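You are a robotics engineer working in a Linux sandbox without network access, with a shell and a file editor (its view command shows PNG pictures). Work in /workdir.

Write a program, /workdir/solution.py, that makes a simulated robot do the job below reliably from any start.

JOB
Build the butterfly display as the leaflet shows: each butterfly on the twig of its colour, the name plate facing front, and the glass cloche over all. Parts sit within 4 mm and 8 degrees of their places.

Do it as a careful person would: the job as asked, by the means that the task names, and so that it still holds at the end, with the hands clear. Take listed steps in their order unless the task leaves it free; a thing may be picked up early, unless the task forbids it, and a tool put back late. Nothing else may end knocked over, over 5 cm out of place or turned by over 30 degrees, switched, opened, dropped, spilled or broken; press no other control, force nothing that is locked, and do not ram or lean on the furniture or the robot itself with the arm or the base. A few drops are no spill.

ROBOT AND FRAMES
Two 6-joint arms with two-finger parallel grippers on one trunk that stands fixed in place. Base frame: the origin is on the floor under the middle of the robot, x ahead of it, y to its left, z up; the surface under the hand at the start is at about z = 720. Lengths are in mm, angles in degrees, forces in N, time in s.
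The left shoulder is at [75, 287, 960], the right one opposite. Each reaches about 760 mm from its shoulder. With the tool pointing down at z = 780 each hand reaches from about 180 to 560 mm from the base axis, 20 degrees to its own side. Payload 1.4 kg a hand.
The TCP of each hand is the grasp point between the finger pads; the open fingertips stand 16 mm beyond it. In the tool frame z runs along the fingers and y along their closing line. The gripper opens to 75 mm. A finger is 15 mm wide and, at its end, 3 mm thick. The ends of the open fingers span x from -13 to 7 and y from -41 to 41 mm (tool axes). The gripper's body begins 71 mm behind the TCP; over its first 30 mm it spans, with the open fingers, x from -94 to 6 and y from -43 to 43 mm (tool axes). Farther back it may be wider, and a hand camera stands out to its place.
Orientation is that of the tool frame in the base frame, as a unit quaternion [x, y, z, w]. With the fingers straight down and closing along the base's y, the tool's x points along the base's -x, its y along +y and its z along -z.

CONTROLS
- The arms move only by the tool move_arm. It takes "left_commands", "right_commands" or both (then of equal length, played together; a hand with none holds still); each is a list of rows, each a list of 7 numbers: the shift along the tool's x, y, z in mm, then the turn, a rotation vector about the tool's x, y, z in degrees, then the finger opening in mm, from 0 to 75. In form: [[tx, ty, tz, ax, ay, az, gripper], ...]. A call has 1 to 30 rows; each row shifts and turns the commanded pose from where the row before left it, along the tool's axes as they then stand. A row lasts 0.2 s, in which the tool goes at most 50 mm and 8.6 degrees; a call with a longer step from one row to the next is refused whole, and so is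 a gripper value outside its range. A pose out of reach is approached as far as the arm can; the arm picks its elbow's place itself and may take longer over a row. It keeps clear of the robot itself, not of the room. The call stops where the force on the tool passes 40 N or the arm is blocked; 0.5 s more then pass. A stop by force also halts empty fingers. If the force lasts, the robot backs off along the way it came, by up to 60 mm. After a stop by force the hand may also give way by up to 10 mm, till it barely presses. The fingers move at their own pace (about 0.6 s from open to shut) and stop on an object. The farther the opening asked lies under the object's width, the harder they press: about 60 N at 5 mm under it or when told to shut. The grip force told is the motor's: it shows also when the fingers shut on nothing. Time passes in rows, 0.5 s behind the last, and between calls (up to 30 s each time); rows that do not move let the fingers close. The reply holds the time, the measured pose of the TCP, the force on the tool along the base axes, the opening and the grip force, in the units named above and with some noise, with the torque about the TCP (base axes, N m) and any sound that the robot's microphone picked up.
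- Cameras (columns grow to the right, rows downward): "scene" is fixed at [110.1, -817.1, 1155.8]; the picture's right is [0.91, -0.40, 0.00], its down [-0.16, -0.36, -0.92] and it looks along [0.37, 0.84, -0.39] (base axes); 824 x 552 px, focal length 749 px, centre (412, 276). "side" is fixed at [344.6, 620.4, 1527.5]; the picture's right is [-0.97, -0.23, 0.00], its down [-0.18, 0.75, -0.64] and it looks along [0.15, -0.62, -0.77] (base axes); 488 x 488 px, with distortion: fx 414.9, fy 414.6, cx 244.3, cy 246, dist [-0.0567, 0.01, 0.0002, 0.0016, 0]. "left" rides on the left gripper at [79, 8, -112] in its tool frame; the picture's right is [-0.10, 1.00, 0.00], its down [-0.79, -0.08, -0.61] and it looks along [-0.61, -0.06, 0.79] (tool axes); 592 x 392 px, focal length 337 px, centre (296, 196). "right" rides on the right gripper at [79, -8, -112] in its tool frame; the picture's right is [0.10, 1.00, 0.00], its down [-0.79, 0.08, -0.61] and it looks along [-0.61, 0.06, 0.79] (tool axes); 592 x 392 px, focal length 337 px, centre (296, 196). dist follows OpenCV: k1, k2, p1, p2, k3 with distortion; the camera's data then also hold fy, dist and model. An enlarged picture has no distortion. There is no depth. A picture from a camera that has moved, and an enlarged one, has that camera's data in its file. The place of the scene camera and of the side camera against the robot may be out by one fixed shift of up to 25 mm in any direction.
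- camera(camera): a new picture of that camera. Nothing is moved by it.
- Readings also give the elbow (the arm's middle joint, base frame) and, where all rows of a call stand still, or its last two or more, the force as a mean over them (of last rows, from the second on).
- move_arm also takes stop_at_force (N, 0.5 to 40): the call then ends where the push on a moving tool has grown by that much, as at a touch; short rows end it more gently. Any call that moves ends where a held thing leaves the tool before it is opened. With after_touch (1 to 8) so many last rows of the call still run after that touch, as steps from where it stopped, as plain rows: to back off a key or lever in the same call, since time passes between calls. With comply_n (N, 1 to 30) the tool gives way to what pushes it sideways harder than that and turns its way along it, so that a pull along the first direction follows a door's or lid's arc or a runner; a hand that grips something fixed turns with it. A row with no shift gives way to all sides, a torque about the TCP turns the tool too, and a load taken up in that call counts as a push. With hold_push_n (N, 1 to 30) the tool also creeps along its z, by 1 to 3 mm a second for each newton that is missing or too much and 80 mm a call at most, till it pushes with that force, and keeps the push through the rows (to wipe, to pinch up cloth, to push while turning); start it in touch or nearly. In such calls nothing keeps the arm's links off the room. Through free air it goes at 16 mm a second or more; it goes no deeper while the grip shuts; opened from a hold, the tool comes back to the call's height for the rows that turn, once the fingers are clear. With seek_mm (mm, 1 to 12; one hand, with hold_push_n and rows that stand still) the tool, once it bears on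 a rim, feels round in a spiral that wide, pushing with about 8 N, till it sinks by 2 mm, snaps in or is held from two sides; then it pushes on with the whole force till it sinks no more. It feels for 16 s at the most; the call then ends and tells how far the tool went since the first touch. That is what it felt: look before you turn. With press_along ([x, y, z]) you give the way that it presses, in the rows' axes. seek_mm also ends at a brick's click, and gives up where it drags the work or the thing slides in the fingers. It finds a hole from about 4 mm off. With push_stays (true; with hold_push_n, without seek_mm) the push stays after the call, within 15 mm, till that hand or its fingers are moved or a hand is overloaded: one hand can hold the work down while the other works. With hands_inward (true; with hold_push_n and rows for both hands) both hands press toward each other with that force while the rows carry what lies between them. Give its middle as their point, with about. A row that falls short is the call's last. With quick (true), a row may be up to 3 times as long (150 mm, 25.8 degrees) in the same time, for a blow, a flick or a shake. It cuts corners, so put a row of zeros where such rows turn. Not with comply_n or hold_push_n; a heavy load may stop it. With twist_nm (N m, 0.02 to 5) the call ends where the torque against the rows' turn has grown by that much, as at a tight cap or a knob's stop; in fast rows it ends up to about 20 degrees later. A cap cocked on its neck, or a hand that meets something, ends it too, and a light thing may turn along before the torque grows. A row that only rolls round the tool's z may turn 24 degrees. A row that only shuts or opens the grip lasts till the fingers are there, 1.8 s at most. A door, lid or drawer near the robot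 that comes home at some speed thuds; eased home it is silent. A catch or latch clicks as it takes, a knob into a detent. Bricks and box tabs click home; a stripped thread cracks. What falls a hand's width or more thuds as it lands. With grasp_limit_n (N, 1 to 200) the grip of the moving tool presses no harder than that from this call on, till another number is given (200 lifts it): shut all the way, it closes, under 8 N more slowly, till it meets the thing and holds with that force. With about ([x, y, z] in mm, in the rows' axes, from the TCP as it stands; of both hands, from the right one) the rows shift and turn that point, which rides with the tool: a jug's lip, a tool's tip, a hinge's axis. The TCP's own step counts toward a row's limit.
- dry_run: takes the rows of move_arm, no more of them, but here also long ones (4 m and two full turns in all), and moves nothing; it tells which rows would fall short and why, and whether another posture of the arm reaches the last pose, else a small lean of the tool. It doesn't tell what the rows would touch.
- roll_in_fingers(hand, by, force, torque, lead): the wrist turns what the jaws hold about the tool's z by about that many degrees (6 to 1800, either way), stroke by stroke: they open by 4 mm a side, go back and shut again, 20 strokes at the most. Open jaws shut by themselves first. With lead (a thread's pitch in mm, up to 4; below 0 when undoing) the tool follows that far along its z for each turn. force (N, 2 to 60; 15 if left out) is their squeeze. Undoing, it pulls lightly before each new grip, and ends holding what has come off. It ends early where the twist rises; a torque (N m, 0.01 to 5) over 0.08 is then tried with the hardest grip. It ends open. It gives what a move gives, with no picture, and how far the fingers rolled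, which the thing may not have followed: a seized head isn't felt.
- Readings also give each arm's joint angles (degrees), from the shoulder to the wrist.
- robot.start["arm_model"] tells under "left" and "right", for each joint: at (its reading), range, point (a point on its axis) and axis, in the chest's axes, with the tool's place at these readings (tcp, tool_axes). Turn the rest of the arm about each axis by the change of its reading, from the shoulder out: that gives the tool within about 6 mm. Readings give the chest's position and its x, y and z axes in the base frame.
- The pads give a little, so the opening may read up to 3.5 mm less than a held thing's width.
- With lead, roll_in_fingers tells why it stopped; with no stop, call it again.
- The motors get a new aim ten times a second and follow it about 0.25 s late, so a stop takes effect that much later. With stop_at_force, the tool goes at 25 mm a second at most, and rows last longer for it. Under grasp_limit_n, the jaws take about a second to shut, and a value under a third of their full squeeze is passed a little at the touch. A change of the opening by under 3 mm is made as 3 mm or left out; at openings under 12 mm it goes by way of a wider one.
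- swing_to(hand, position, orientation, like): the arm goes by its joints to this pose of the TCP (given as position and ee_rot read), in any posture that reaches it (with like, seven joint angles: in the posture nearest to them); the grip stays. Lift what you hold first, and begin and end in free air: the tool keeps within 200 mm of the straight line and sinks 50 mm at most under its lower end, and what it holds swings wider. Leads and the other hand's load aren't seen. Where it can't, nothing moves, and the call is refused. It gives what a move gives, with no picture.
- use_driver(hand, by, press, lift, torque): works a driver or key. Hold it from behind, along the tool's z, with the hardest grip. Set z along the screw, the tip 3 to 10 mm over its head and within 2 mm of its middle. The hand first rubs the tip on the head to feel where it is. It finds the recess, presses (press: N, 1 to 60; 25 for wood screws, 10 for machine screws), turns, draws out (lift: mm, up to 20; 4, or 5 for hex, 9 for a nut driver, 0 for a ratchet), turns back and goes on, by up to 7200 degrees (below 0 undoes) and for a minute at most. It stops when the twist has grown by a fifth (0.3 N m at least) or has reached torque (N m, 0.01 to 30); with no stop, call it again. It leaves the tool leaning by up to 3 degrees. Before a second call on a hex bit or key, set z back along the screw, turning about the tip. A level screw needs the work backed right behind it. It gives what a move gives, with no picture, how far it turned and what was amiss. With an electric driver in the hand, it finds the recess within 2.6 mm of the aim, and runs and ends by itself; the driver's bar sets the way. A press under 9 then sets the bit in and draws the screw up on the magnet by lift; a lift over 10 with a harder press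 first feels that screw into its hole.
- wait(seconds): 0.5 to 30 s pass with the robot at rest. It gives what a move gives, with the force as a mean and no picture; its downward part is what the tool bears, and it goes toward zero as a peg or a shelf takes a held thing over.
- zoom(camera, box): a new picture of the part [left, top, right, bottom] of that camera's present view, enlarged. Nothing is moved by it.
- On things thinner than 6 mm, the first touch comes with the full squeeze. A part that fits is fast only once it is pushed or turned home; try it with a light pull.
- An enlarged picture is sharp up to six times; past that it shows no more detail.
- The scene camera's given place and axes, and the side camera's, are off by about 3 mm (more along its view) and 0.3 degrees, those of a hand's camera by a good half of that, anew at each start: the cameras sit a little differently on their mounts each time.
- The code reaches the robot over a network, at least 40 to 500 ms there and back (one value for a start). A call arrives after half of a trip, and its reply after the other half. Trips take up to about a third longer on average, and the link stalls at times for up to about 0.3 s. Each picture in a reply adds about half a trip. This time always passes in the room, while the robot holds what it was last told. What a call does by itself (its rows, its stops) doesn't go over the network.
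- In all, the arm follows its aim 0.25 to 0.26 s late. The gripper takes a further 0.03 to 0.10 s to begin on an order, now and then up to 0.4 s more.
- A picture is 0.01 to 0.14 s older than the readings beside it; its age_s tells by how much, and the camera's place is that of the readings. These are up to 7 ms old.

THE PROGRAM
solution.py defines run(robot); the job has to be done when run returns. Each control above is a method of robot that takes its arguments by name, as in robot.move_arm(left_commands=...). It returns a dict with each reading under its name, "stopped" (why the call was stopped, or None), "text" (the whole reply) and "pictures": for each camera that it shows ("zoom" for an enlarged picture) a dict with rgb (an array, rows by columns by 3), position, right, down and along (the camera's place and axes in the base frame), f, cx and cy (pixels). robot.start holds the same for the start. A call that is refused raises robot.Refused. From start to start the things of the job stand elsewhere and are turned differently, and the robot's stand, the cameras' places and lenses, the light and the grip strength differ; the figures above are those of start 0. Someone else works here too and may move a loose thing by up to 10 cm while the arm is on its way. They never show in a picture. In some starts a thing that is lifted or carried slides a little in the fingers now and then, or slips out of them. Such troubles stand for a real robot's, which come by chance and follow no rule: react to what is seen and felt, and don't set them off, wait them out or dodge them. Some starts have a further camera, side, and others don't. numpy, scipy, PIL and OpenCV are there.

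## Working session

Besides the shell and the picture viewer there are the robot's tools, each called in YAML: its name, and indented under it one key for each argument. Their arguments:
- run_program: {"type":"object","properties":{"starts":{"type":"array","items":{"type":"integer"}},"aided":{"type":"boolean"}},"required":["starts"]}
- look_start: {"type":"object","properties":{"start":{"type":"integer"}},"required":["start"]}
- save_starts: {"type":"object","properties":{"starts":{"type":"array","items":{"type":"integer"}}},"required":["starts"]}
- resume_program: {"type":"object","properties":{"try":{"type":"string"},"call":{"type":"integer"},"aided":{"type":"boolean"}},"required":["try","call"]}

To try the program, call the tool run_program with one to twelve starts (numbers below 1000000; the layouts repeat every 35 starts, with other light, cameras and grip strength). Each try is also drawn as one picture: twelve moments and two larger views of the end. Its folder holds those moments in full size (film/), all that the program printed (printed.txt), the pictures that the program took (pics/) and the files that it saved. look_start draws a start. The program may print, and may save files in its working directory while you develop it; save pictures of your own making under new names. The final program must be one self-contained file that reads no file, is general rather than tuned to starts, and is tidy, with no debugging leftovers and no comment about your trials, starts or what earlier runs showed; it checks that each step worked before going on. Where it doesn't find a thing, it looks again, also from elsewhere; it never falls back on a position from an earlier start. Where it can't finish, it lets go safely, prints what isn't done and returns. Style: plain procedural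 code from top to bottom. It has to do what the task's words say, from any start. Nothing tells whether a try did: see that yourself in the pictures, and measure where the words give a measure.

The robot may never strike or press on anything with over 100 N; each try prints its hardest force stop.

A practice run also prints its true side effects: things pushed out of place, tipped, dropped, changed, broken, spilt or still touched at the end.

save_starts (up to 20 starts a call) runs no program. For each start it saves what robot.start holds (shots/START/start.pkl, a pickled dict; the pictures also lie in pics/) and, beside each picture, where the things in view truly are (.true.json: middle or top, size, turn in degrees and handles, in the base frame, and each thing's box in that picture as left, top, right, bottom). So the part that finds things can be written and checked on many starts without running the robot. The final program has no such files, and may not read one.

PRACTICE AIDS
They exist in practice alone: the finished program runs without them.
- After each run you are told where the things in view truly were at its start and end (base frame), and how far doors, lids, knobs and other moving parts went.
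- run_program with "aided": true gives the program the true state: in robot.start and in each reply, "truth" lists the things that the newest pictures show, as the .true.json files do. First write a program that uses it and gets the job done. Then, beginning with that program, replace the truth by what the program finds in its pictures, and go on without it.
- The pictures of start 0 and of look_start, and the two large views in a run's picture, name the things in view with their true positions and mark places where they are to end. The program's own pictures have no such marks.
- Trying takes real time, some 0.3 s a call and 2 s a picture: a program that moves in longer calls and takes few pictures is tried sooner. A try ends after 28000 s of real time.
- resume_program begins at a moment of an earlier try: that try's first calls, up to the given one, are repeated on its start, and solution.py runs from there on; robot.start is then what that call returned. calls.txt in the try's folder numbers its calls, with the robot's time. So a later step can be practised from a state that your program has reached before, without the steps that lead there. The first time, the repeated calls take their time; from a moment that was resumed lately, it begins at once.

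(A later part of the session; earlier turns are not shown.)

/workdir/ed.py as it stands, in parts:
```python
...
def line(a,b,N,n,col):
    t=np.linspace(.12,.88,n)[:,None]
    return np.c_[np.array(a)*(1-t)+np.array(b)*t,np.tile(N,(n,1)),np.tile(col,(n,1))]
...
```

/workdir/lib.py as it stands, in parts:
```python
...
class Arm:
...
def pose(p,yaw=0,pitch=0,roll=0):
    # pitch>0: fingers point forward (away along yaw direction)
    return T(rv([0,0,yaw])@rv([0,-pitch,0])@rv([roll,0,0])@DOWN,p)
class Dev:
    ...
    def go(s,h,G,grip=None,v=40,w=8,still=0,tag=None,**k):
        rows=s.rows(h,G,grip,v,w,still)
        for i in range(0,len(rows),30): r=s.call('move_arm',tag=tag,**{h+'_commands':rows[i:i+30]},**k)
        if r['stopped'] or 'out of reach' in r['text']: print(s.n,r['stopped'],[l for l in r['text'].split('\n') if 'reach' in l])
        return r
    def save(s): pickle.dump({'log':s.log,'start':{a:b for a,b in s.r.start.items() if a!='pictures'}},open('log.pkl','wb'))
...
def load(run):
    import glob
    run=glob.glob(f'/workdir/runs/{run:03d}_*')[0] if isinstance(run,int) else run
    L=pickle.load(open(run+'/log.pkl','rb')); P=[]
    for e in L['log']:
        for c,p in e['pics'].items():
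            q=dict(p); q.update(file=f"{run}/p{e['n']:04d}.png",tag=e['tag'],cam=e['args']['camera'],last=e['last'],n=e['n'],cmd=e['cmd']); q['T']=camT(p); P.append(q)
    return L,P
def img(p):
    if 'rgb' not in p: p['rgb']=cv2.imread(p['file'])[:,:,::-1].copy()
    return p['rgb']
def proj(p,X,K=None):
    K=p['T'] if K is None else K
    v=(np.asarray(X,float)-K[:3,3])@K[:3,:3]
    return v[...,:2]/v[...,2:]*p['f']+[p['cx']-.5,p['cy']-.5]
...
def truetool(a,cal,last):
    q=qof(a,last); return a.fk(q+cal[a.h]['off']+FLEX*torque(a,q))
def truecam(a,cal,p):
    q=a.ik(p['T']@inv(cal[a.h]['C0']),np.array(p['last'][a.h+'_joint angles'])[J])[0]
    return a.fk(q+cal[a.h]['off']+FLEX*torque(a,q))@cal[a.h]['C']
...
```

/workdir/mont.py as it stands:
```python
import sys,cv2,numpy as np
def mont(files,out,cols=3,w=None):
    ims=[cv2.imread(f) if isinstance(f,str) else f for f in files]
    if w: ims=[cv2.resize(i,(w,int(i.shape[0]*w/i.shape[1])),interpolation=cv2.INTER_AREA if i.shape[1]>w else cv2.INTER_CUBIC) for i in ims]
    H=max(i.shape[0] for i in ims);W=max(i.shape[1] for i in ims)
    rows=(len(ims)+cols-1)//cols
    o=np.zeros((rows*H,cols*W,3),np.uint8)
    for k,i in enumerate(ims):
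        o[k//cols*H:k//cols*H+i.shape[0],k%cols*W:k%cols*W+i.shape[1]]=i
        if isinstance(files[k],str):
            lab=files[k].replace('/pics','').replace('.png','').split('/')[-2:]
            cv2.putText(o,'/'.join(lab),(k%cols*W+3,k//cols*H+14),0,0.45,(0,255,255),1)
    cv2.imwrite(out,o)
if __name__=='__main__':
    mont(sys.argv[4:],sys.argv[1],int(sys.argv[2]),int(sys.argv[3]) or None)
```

View /workdir/v/a.png

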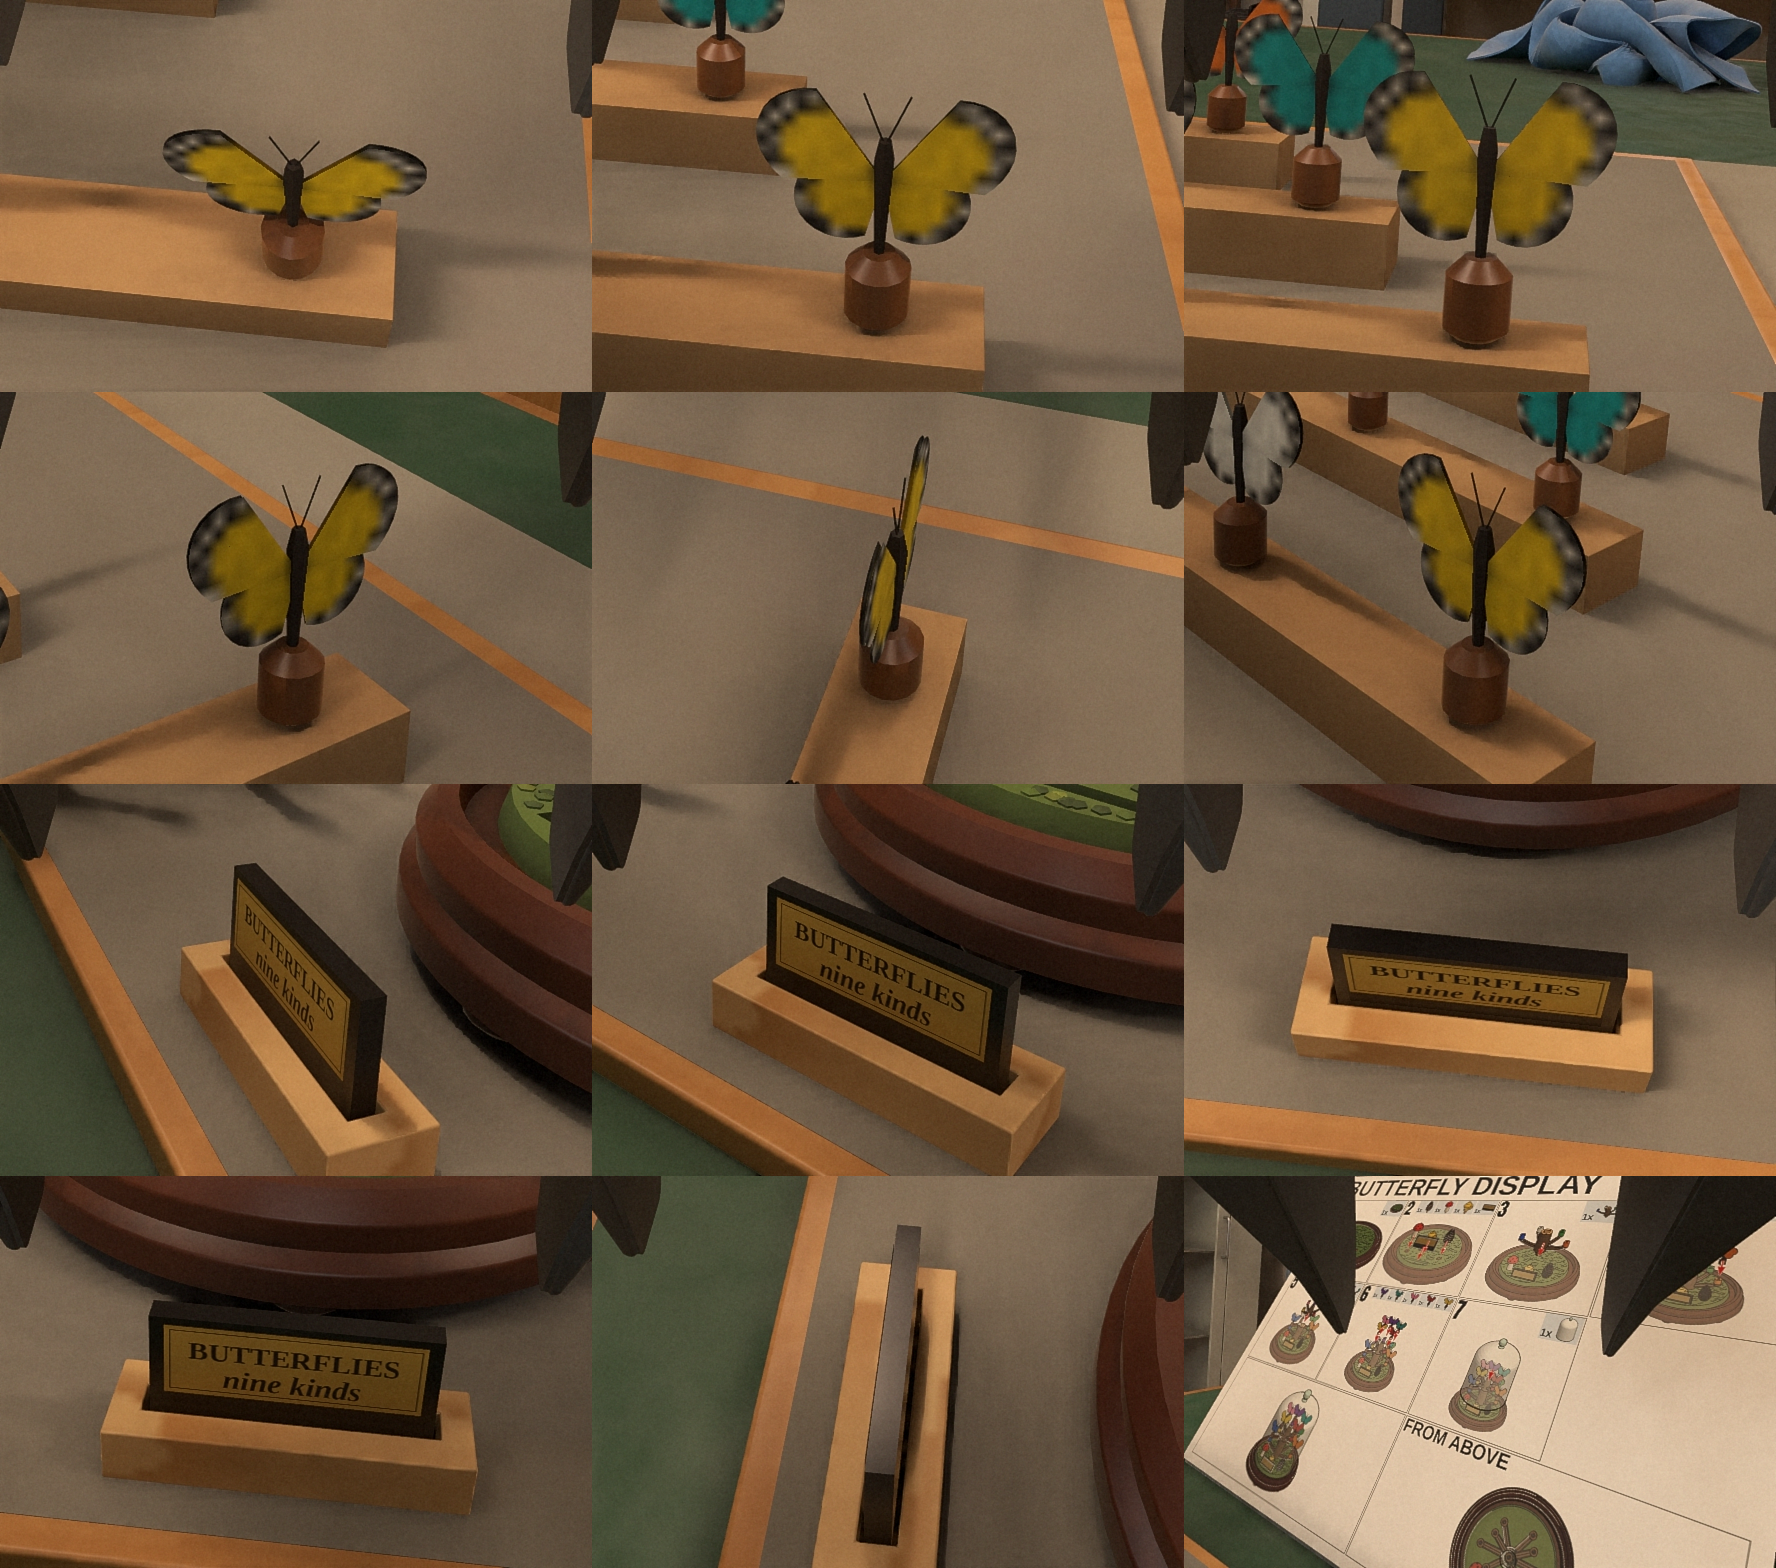

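View /workdir/v/b.png

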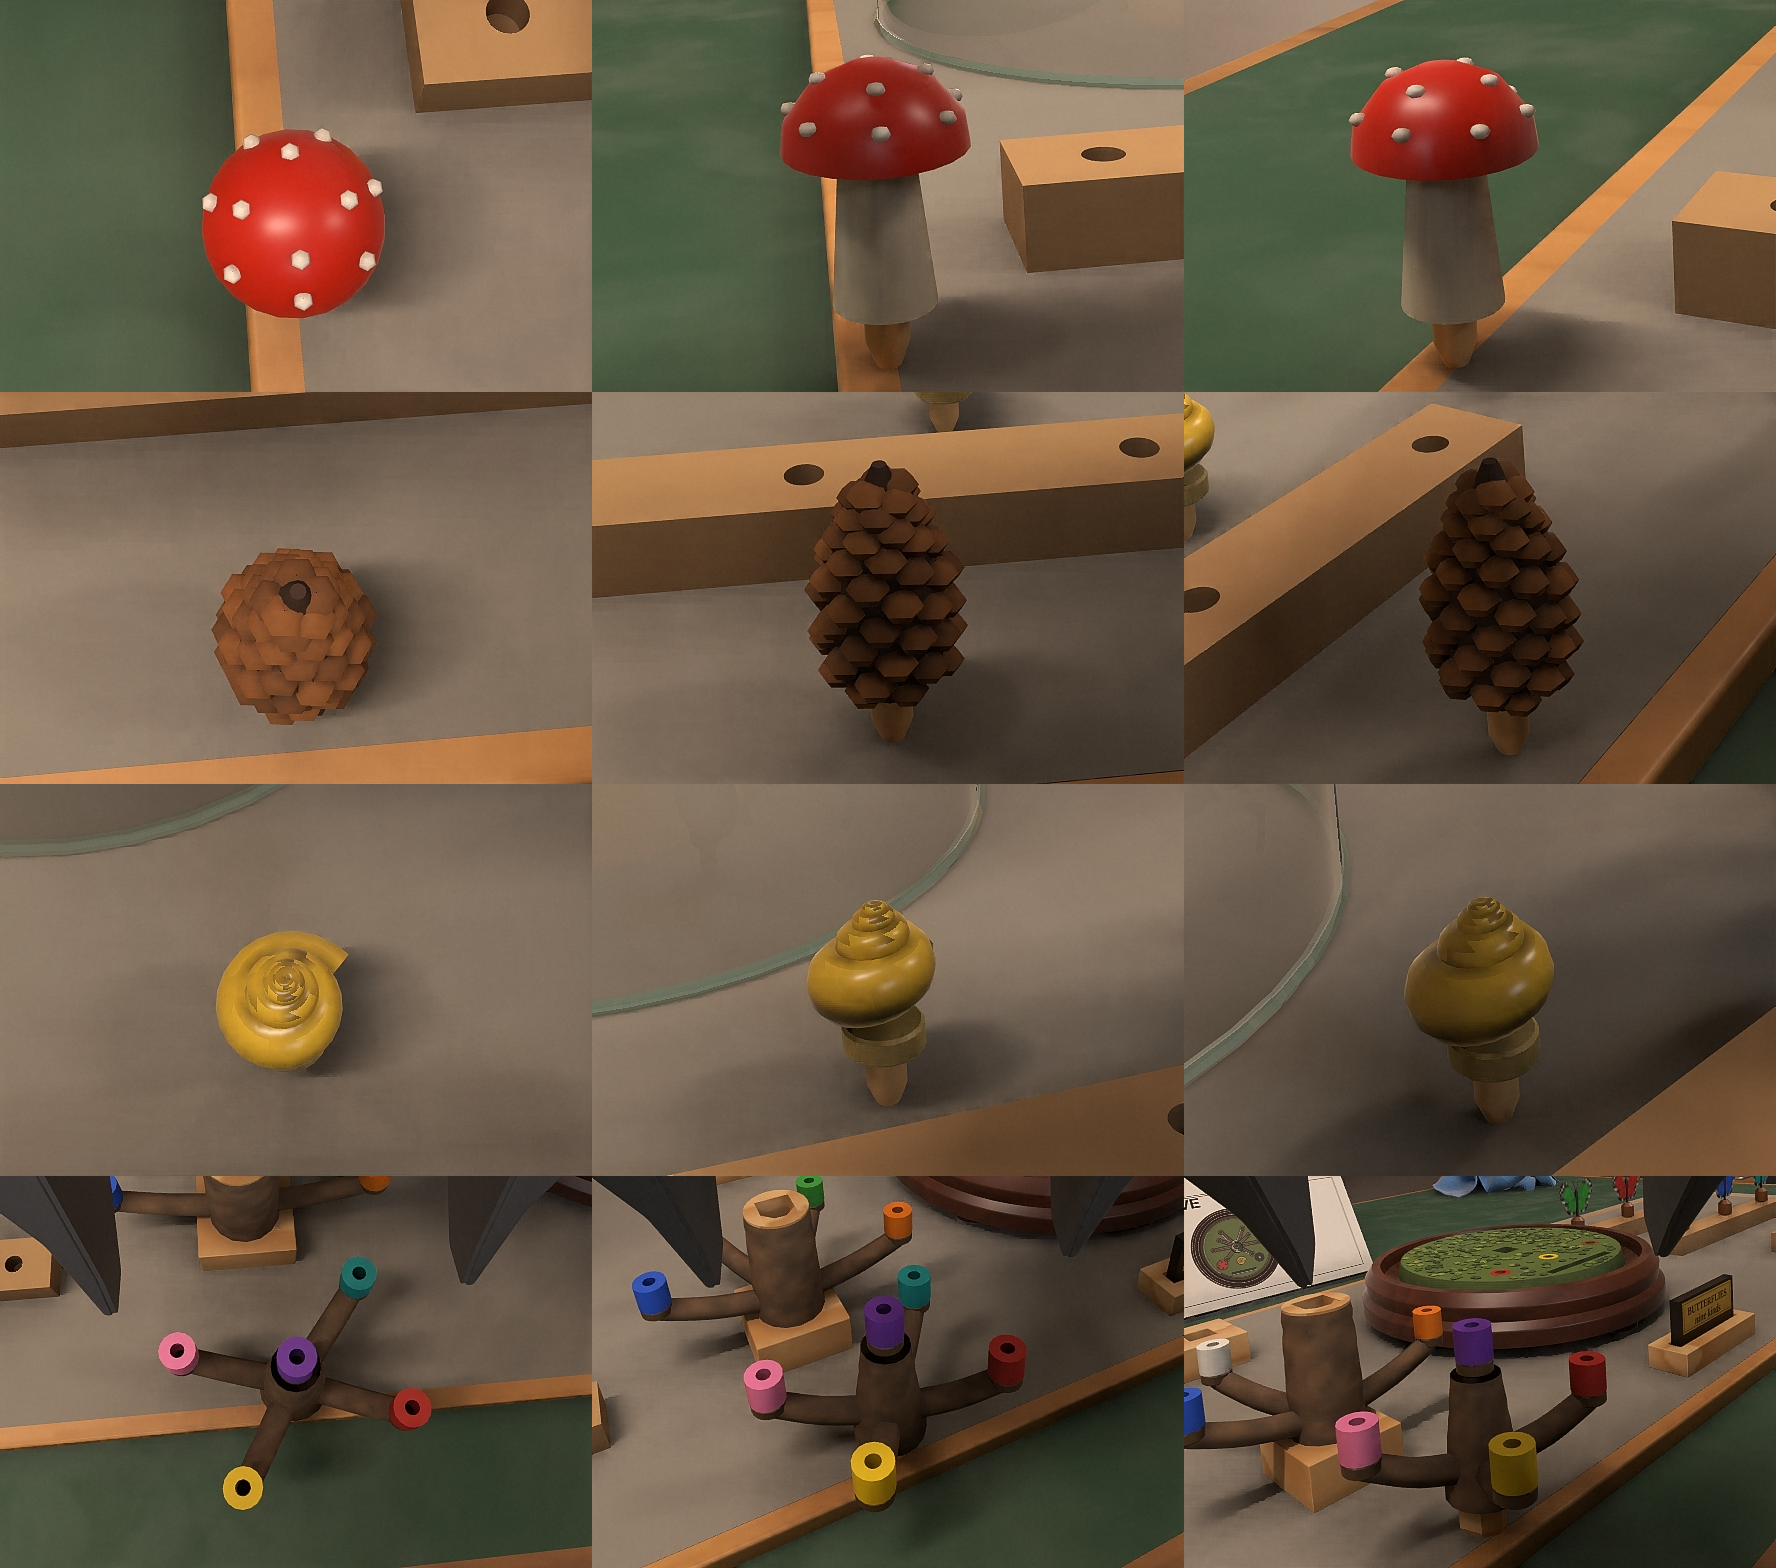

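View /workdir/v/c.png

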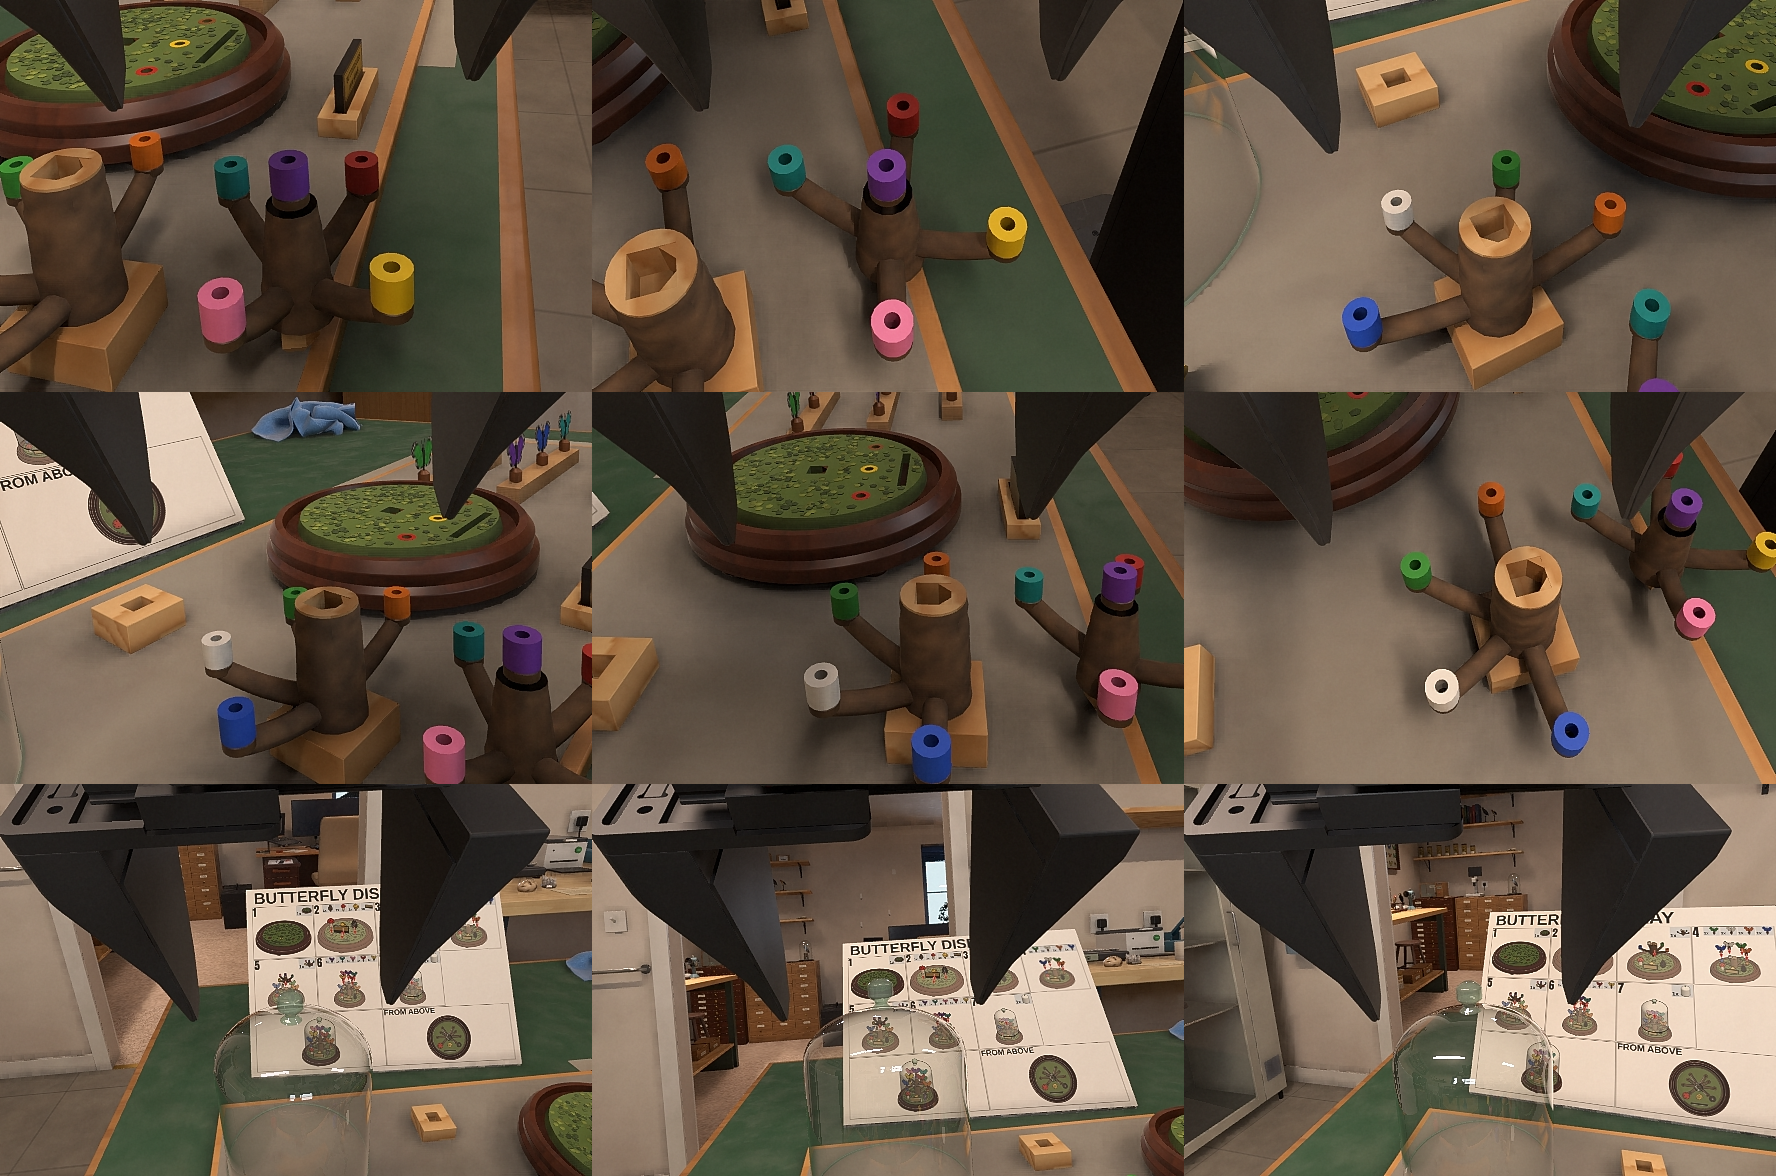

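```bash
cd /workdir
cat > solution.py <<'E'
import sys; sys.path.insert(0,'/workdir')
from lib import *
def run(robot):
    d=Dev(robot); d.cal=pickle.load(open('/workdir/cal0.pkl','rb'))
    d.go('left',pose([300,300,1000],0,10))
    # gripper silhouettes
    d.got('left',pose([400,130,1010],-90,52))
    for yaw,pitch,gr in ((0,0,12),(90,0,12),(90,0,75),(45,0,30),(-45,0,30),(-80,0,30)):
        d.got('right',pose([400,-130,900],yaw,pitch),grip=gr,still=3,tag='g')
        d.tshot('left',[400,-130,935],2.6,'fing'); d.tshot('left',[400,-130,1030],1.0,'hand')
        d.tshot('right',truetool(d.arm['right'],d.cal,d.last)[:3,3],3,'own')
    d.got('right',pose([400,-200,900],90,0),grip=30,still=2)
    d.got('right',pose([400,-279,820],90,0),settle=3)
    d.got('right',pose([400,-279,763],90,0),settle=4,v=15); d.tshot('right',[400,-279,760],3,'pre')
    d.go('right',d.cmd['right'],grip=0,still=6,grasp_limit_n=20); print(d.last['right_width'],d.last['right_gripper_force'])
    d.tshot('right',[400,-279,760],3,'held')
    d.got('right',pose([400,-279,820],90,0),v=10); print(d.last['right_width'],d.last['right_gripper_force'])
    d.got('right',pose([400,-200,960],90,0))
    for yaw in (90,45,0):
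        d.got('right',pose([400,-80,1000],yaw,0),still=1); p=truetool(d.arm['right'],d.cal,d.last)[:3,3]
        d.tshot('left',p-[0,0,8],5,'pin'); d.tshot('right',p-[0,0,8],3,'pinown')
    d.got('right',pose([400,-279,900],90,0))
    d.got('right',pose([400,-279,790],90,0),settle=4)
    d.got('right',pose([400,-279,763],90,0),v=5,still=2); d.tshot('right',[400,-279,760],3,'back')
    d.go('right',d.cmd['right'],grip=30,still=2)
    d.got('right',pose([400,-279,900],90,0),grip=30)
    d.got('left',pose([380,200,1000],0,50))
    for z,pitch in ((960,55),(900,50)):
        d.got('left',pose([400,250,z],12,pitch)); d.tshot('left',[565,295,945],4,'knob'); d.tshot('left',[565,295,830],1,'cl')
    d.got('left',pose([400,250,900],12,10)); d.tshot('left',[565,295,730],1.6,'rim')
    d.got('left',pose([440,150,900],50,10)); d.tshot('left',[565,295,730],1.6,'rim')
    d.got('left',pose([440,150,960],50,55)); d.tshot('left',[565,295,945],4,'knob')
    d.got('left',pose([400,100,960],0,40),grip=75)
    d.got('left',pose([500,120,930],0,30)); d.tshot('left',[760,130,800],1,'leaf')
    d.tshot('left',[745,170,790],5,'leafz');d.tshot('left',[800,0,880],5,'leafz')
    d.save()
E
```

```text
(no output)
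```

run_program:
  starts: [0]
  aided: true

```text
start 0: the program ran to its end; ended at 85 s after 72 calls; force stops 0; side effects: none; picture: runs/008_start0/film.png
truly, at the start (base frame, mm): round cloche base middle [496.0, -50.0, 747.0], turned -90.0 degrees; lower branch middle [428.0, 141.0, 765.0], turned -90.0 degrees; blue butterfly middle [474.0, -310.0, 763.0], turned -90.0 degrees; orange butterfly middle [549.0, -340.0, 763.0], turned -90.0 degrees; white butterfly middle [399.0, -354.0, 763.0], turned -90.0 degrees; green butterfly middle [550.0, -190.0, 763.0], turned -90.0 degrees; upper branch middle [336.0, 126.0, 764.0], turned -72.0 degrees; yellow butterfly middle [399.0, -429.0, 763.0], turned -90.0 degrees; red butterfly middle [550.0, -265.0, 763.0], turned -90.0 degrees; pink butterfly middle [399.0, -279.0, 763.0], turned -90.0 degrees; teal butterfly middle [474.0, -385.0, 763.0], turned -90.0 degrees; purple butterfly middle [475.0, -235.0, 763.0], turned -90.0 degrees; snail shell middle [435.0, 267.0, 744.0], turned -57.0 degrees; toadstool middle [363.0, 394.0, 750.0], turned -180.0 degrees; fir cone middle [348.0, 285.0, 751.0], turned 143.0 degrees; butterfly name plate middle [356.0, -49.0, 748.0], turned -90.0 degrees
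truly, at the end (base frame, mm): round cloche base middle [496.0, -50.0, 747.0], turned -90.0 degrees; lower branch middle [428.0, 141.0, 765.0], turned -90.0 degrees; blue butterfly middle [474.0, -310.0, 763.0], turned -90.0 degrees; orange butterfly middle [549.0, -340.0, 763.0], turned -90.0 degrees; white butterfly middle [399.0, -354.0, 763.0], turned -90.0 degrees; green butterfly middle [550.0, -190.0, 763.0], turned -90.0 degrees; upper branch middle [336.0, 126.0, 764.0], turned -72.0 degrees; yellow butterfly middle [399.0, -429.0, 763.0], turned -90.0 degrees; red butterfly middle [550.0, -265.0, 763.0], turned -90.0 degrees; pink butterfly middle [400.0, -279.0, 763.0], turned -91.0 degrees; teal butterfly middle [474.0, -385.0, 763.0], turned -90.0 degrees; purple butterfly middle [475.0, -235.0, 763.0], turned -90.0 degrees; snail shell middle [435.0, 267.0, 744.0], turned -57.0 degrees; toadstool middle [363.0, 394.0, 750.0], turned -180.0 degrees; fir cone middle [348.0, 285.0, 751.0], turned 143.0 degrees; butterfly name plate middle [356.0, -49.0, 748.0], turned -90.0 degrees
10.6 28.5
10.6 28.7
skip None [ 37.83  40.36  45.14  94.49  90.   -52.17]
skip None [ 34.09  49.32  29.07 101.61  90.   -10.91]
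skip None [29.82 45.85 35.46 98.68 90.   29.82]
```

```bash
cd /workdir; python3 - <<'E'
from lib import *
from mont import mont
L,P=load(8)
print([(p['n'],p['tag']) for p in P])
f=lambda Z:[img(p)[::-1,::-1,::-1].copy() for p in Z]
mont(f(P[:9]),'v/a.png',3); mont(f(P[18:27]),'v/b.png',3); mont(f(P[28:]),'v/c.png',3)
E
```

```text
[(4, 'fing'), (5, 'hand'), (6, 'own'), (8, 'fing'), (9, 'hand'), (10, 'own'), (12, 'fing'), (13, 'hand'), (14, 'own'), (16, 'fing'), (17, 'hand'), (18, 'own'), (20, 'fing'), (21, 'hand'), (22, 'own'), (24, 'fing'), (25, 'hand'), (26, 'own'), (34, 'pre'), (36, 'held'), (39, 'pin'), (40, 'pinown'), (41, 'pin'), (42, 'pinown'), (43, 'pin'), (44, 'pinown'), (52, 'back'), (57, 'knob'), (58, 'cl'), (60, 'knob'), (61, 'cl'), (63, 'rim'), (65, 'rim'), (67, 'knob'), (70, 'leaf'), (71, 'leafz'), (72, 'leafz')]
```

View /workdir/v/a.png

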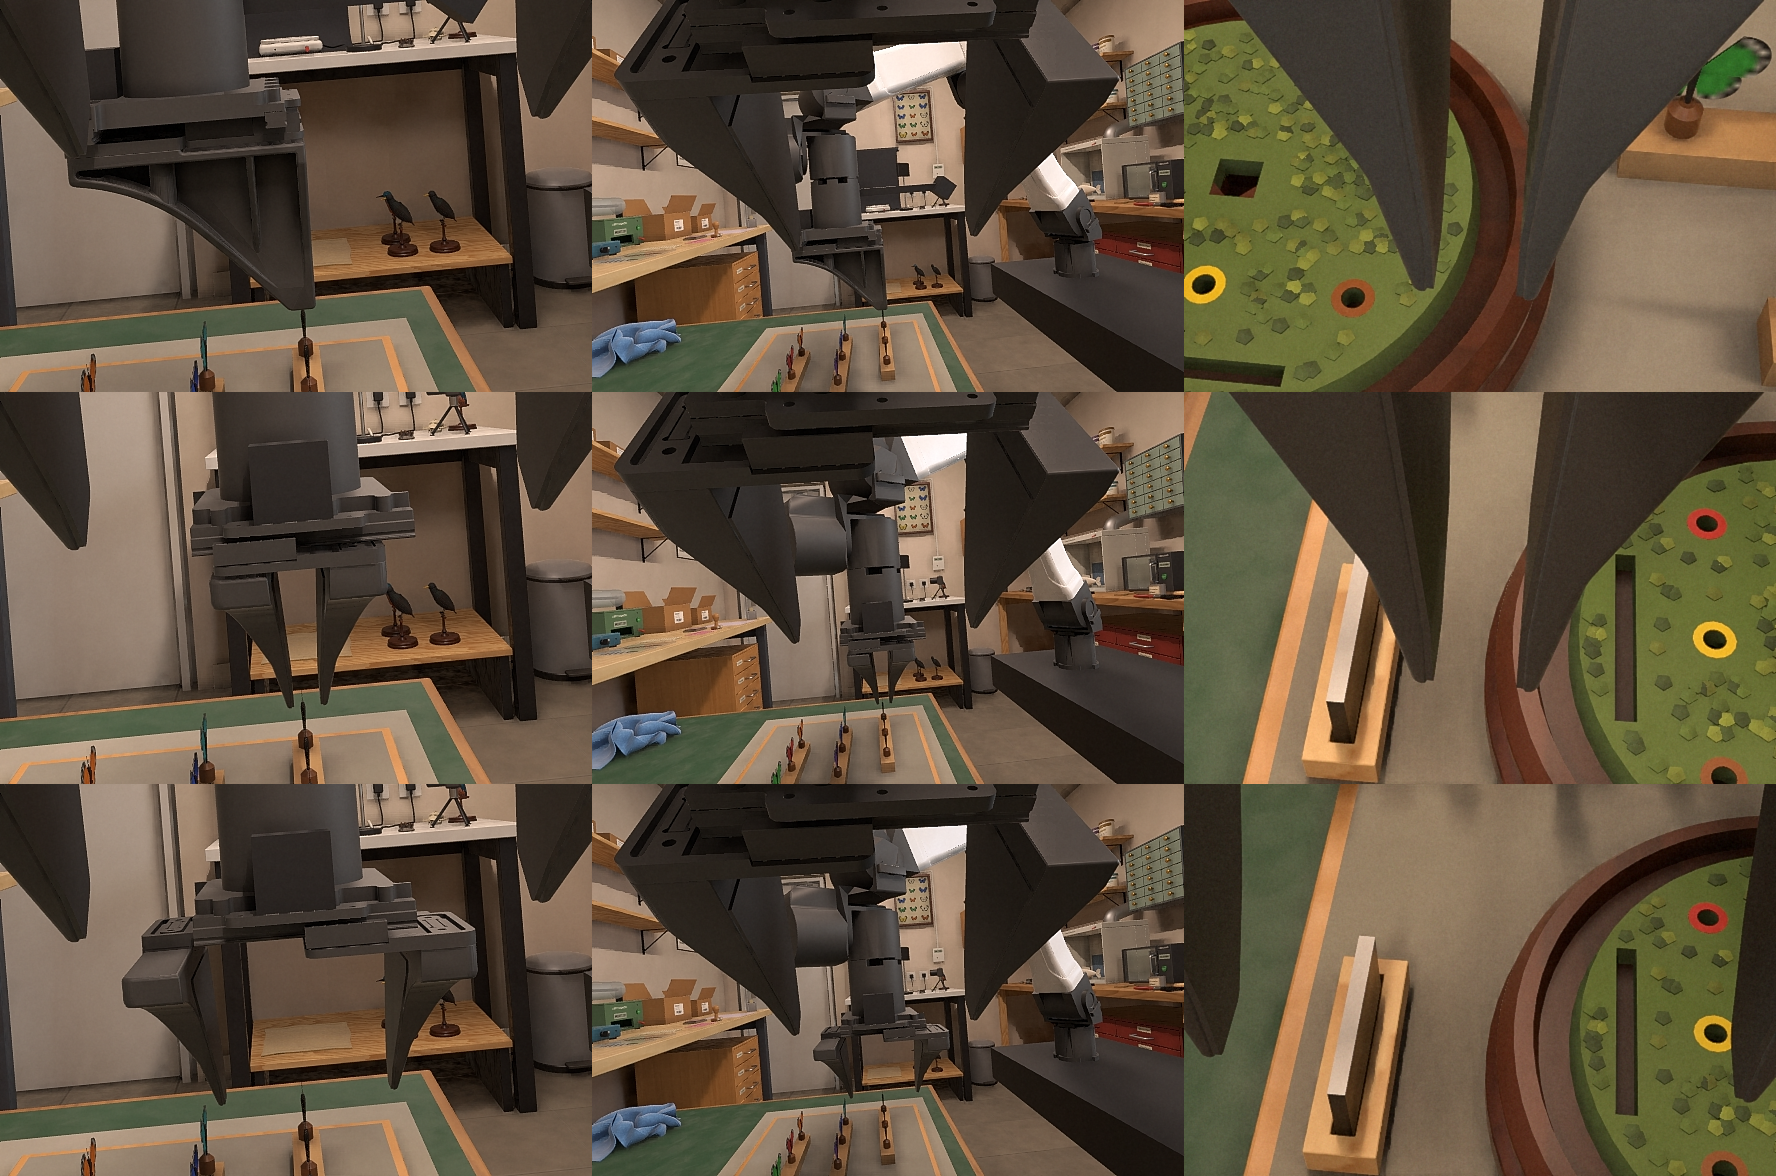

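View /workdir/v/b.png

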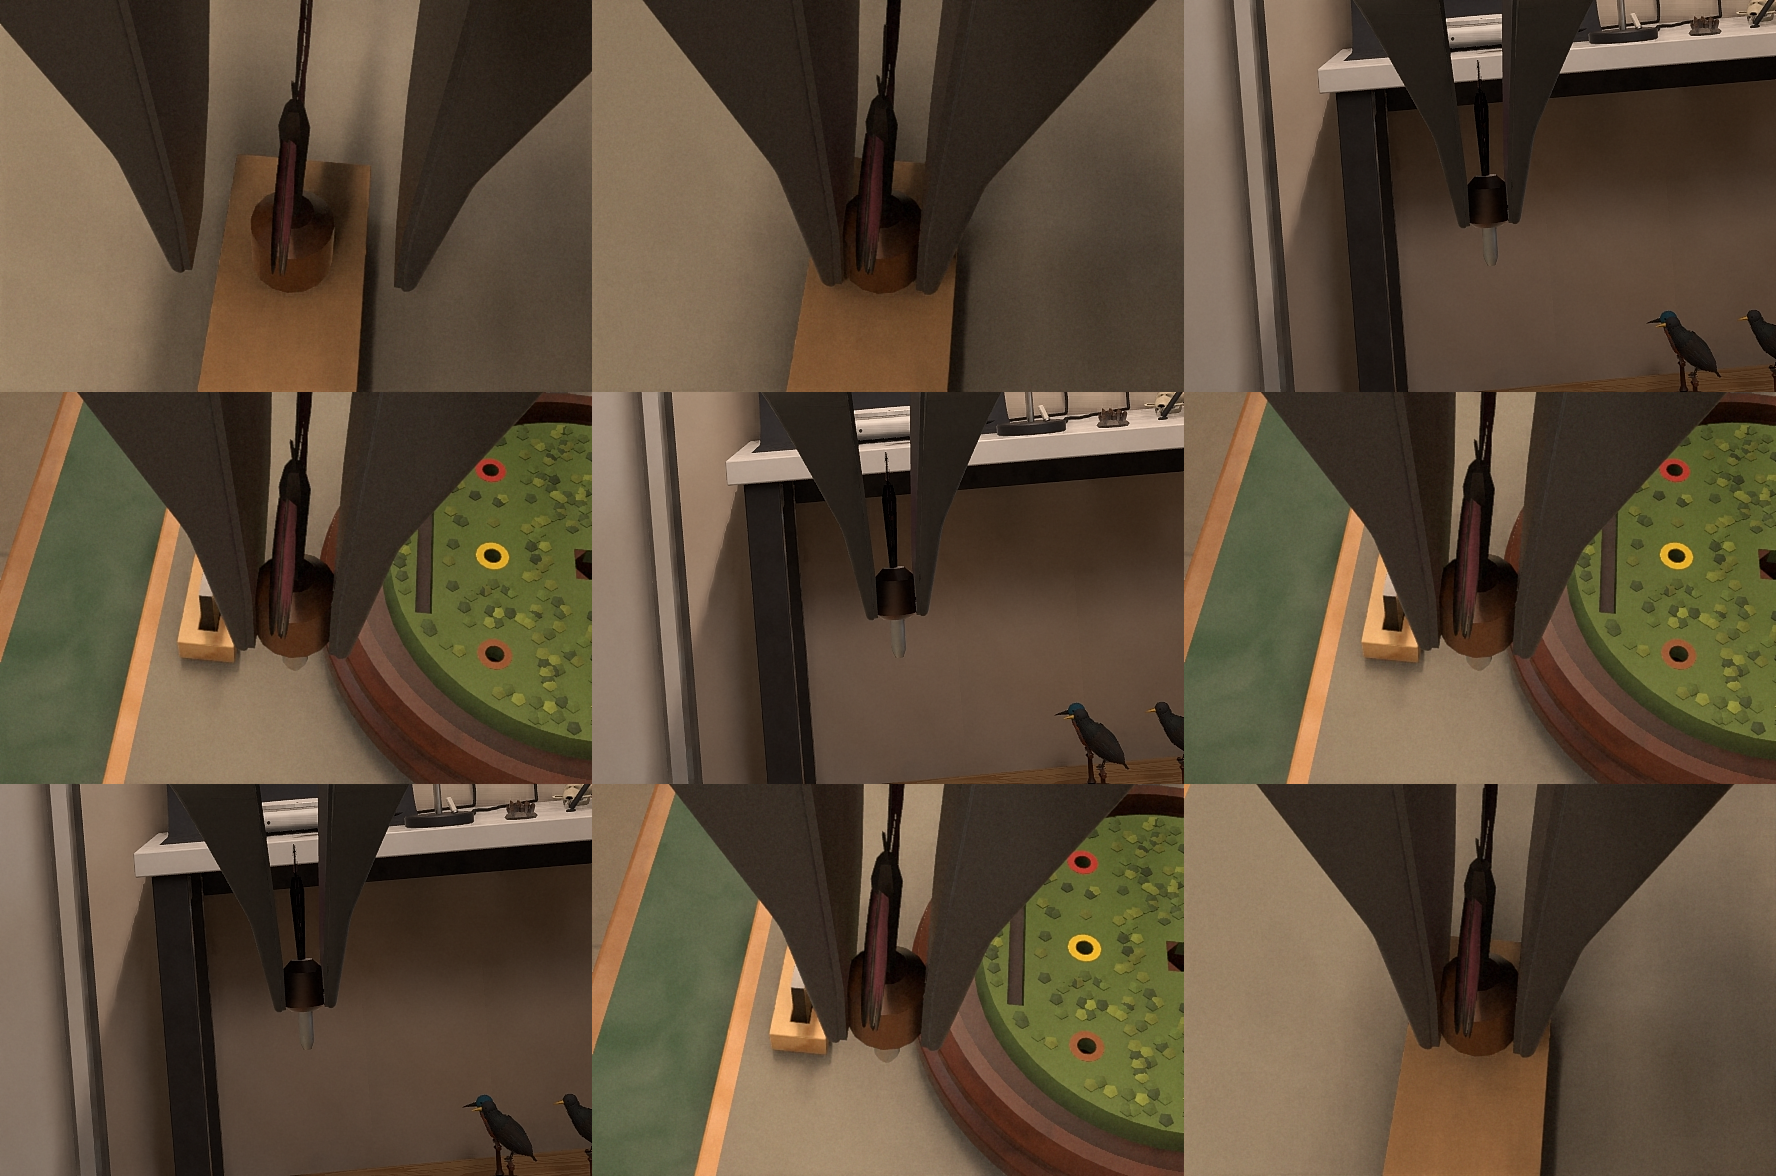

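```bash
cd /workdir; cat > meas.py <<'E'
from lib import *
from mont import mont
cal=pickle.load(open('/workdir/cal0.pkl','rb'))
def loadc(run):
    L,P=load(run); A={h:Arm(L['start'],h) for h in('left','right')}
    for p in P:
        if p['cam'] in A: p['T']=truecam(A[p['cam']],cal,p)
        p['tool']={h:truetool(A[h],cal,p['last']) for h in A}
    return {p['n']:p for p in P}
def grid(p,o,u,v,ur,vr,s,step=5,gain=1.4):
    o,u,v=map(lambda a:np.array(a,float),(o,u,v))
    U,V=np.meshgrid(np.arange(ur[0],ur[1],1/s),np.arange(vr[1],vr[0],-1/s))
    q=proj(p,o+U[...,None]*u+V[...,None]*v).astype('f4'); I=cv2.remap(img(p),q[...,0],q[...,1],cv2.INTER_CUBIC)[:,:,::-1]
    I=np.clip(255*(I/255.)**.7*gain/1.2,0,255).astype('u1'); O=I.copy()
    for a in range(int(np.ceil(ur[0]/step))*step,ur[1],step):
        x=int(round((a-ur[0])*s)); cv2.line(O,(x,0),(x,9999),(255,255,255),1)
    for a in range(int(np.ceil(vr[0]/step))*step,vr[1],step):
        y=int(round((vr[1]-a)*s)); cv2.line(O,(0,y),(9999,y),(255,255,255),1)
    I=cv2.addWeighted(I,.75,O,.25,0)
    for a in range(int(np.ceil(ur[0]/step/2))*step*2,ur[1],step*2): cv2.putText(I,str(a),(int((a-ur[0])*s)+1,I.shape[0]-3),0,.35,(0,255,255),1)
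    for a in range(int(np.ceil(vr[0]/step/2))*step*2,vr[1],step*2): cv2.putText(I,str(a),(0,int((vr[1]-a)*s)-1),0,.35,(0,255,255),1)
    return I
def facing(p,o,ur,vr,s,step=5,ax=[0,0,1]):
    ax=np.array(ax,float); u=np.cross(np.array(o)-p['T'][:3,3],ax); u/=np.linalg.norm(u); return grid(p,o,u,ax,ur,vr,s,step)
def tri(obs):
    A=0;b=0
    for p,uv in obs:
        d=p['T'][:3,:3]@np.r_[(np.array(uv)+.5-[p['cx'],p['cy']])/p['f'],1]; d/=np.linalg.norm(d); M=np.eye(3)-np.outer(d,d); A=A+M; b=b+M@p['T'][:3,3]
    X=np.linalg.solve(A,b); return X,np.array([np.linalg.norm(proj(p,X)-uv) for p,uv in obs])
E
cat > t.py <<'E'
from meas import *
P=loadc(8)
def tg(n,off,ax,ur,vr,s,step):
    p=P[n];M=p['tool']['right']; return grid(p,M[:3,:3]@off+M[:3,3],M[:3,ax],-M[:3,2],ur,vr,s,step)
mont([tg(4,[0,8,0],0,(-105,25),(-25,125),4.4,5),tg(8,[-3,0,0],1,(-65,65),(-25,125),4.4,5),tg(5,[0,0,0],0,(-150,130),(-25,300),2.03,10)],'v/a.png',3)
p=P[39];M=p['tool']['right']; a=facing(p,M[:3,3],(-16,16),(-32,30),10,2,-M[:3,2])
P7=loadc(7)
mont([a,facing(P7[13],[399,-429,734],(-24,24),(-2,60),10,2),facing(P7[59],[363,394,729],(-16,16),(-6,56),10,2),facing(P7[75],[348,285,729],(-16,16),(-6,56),10,2)],'v/b.png',4)
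E
python3 t.py
```

```text
(no output)
```

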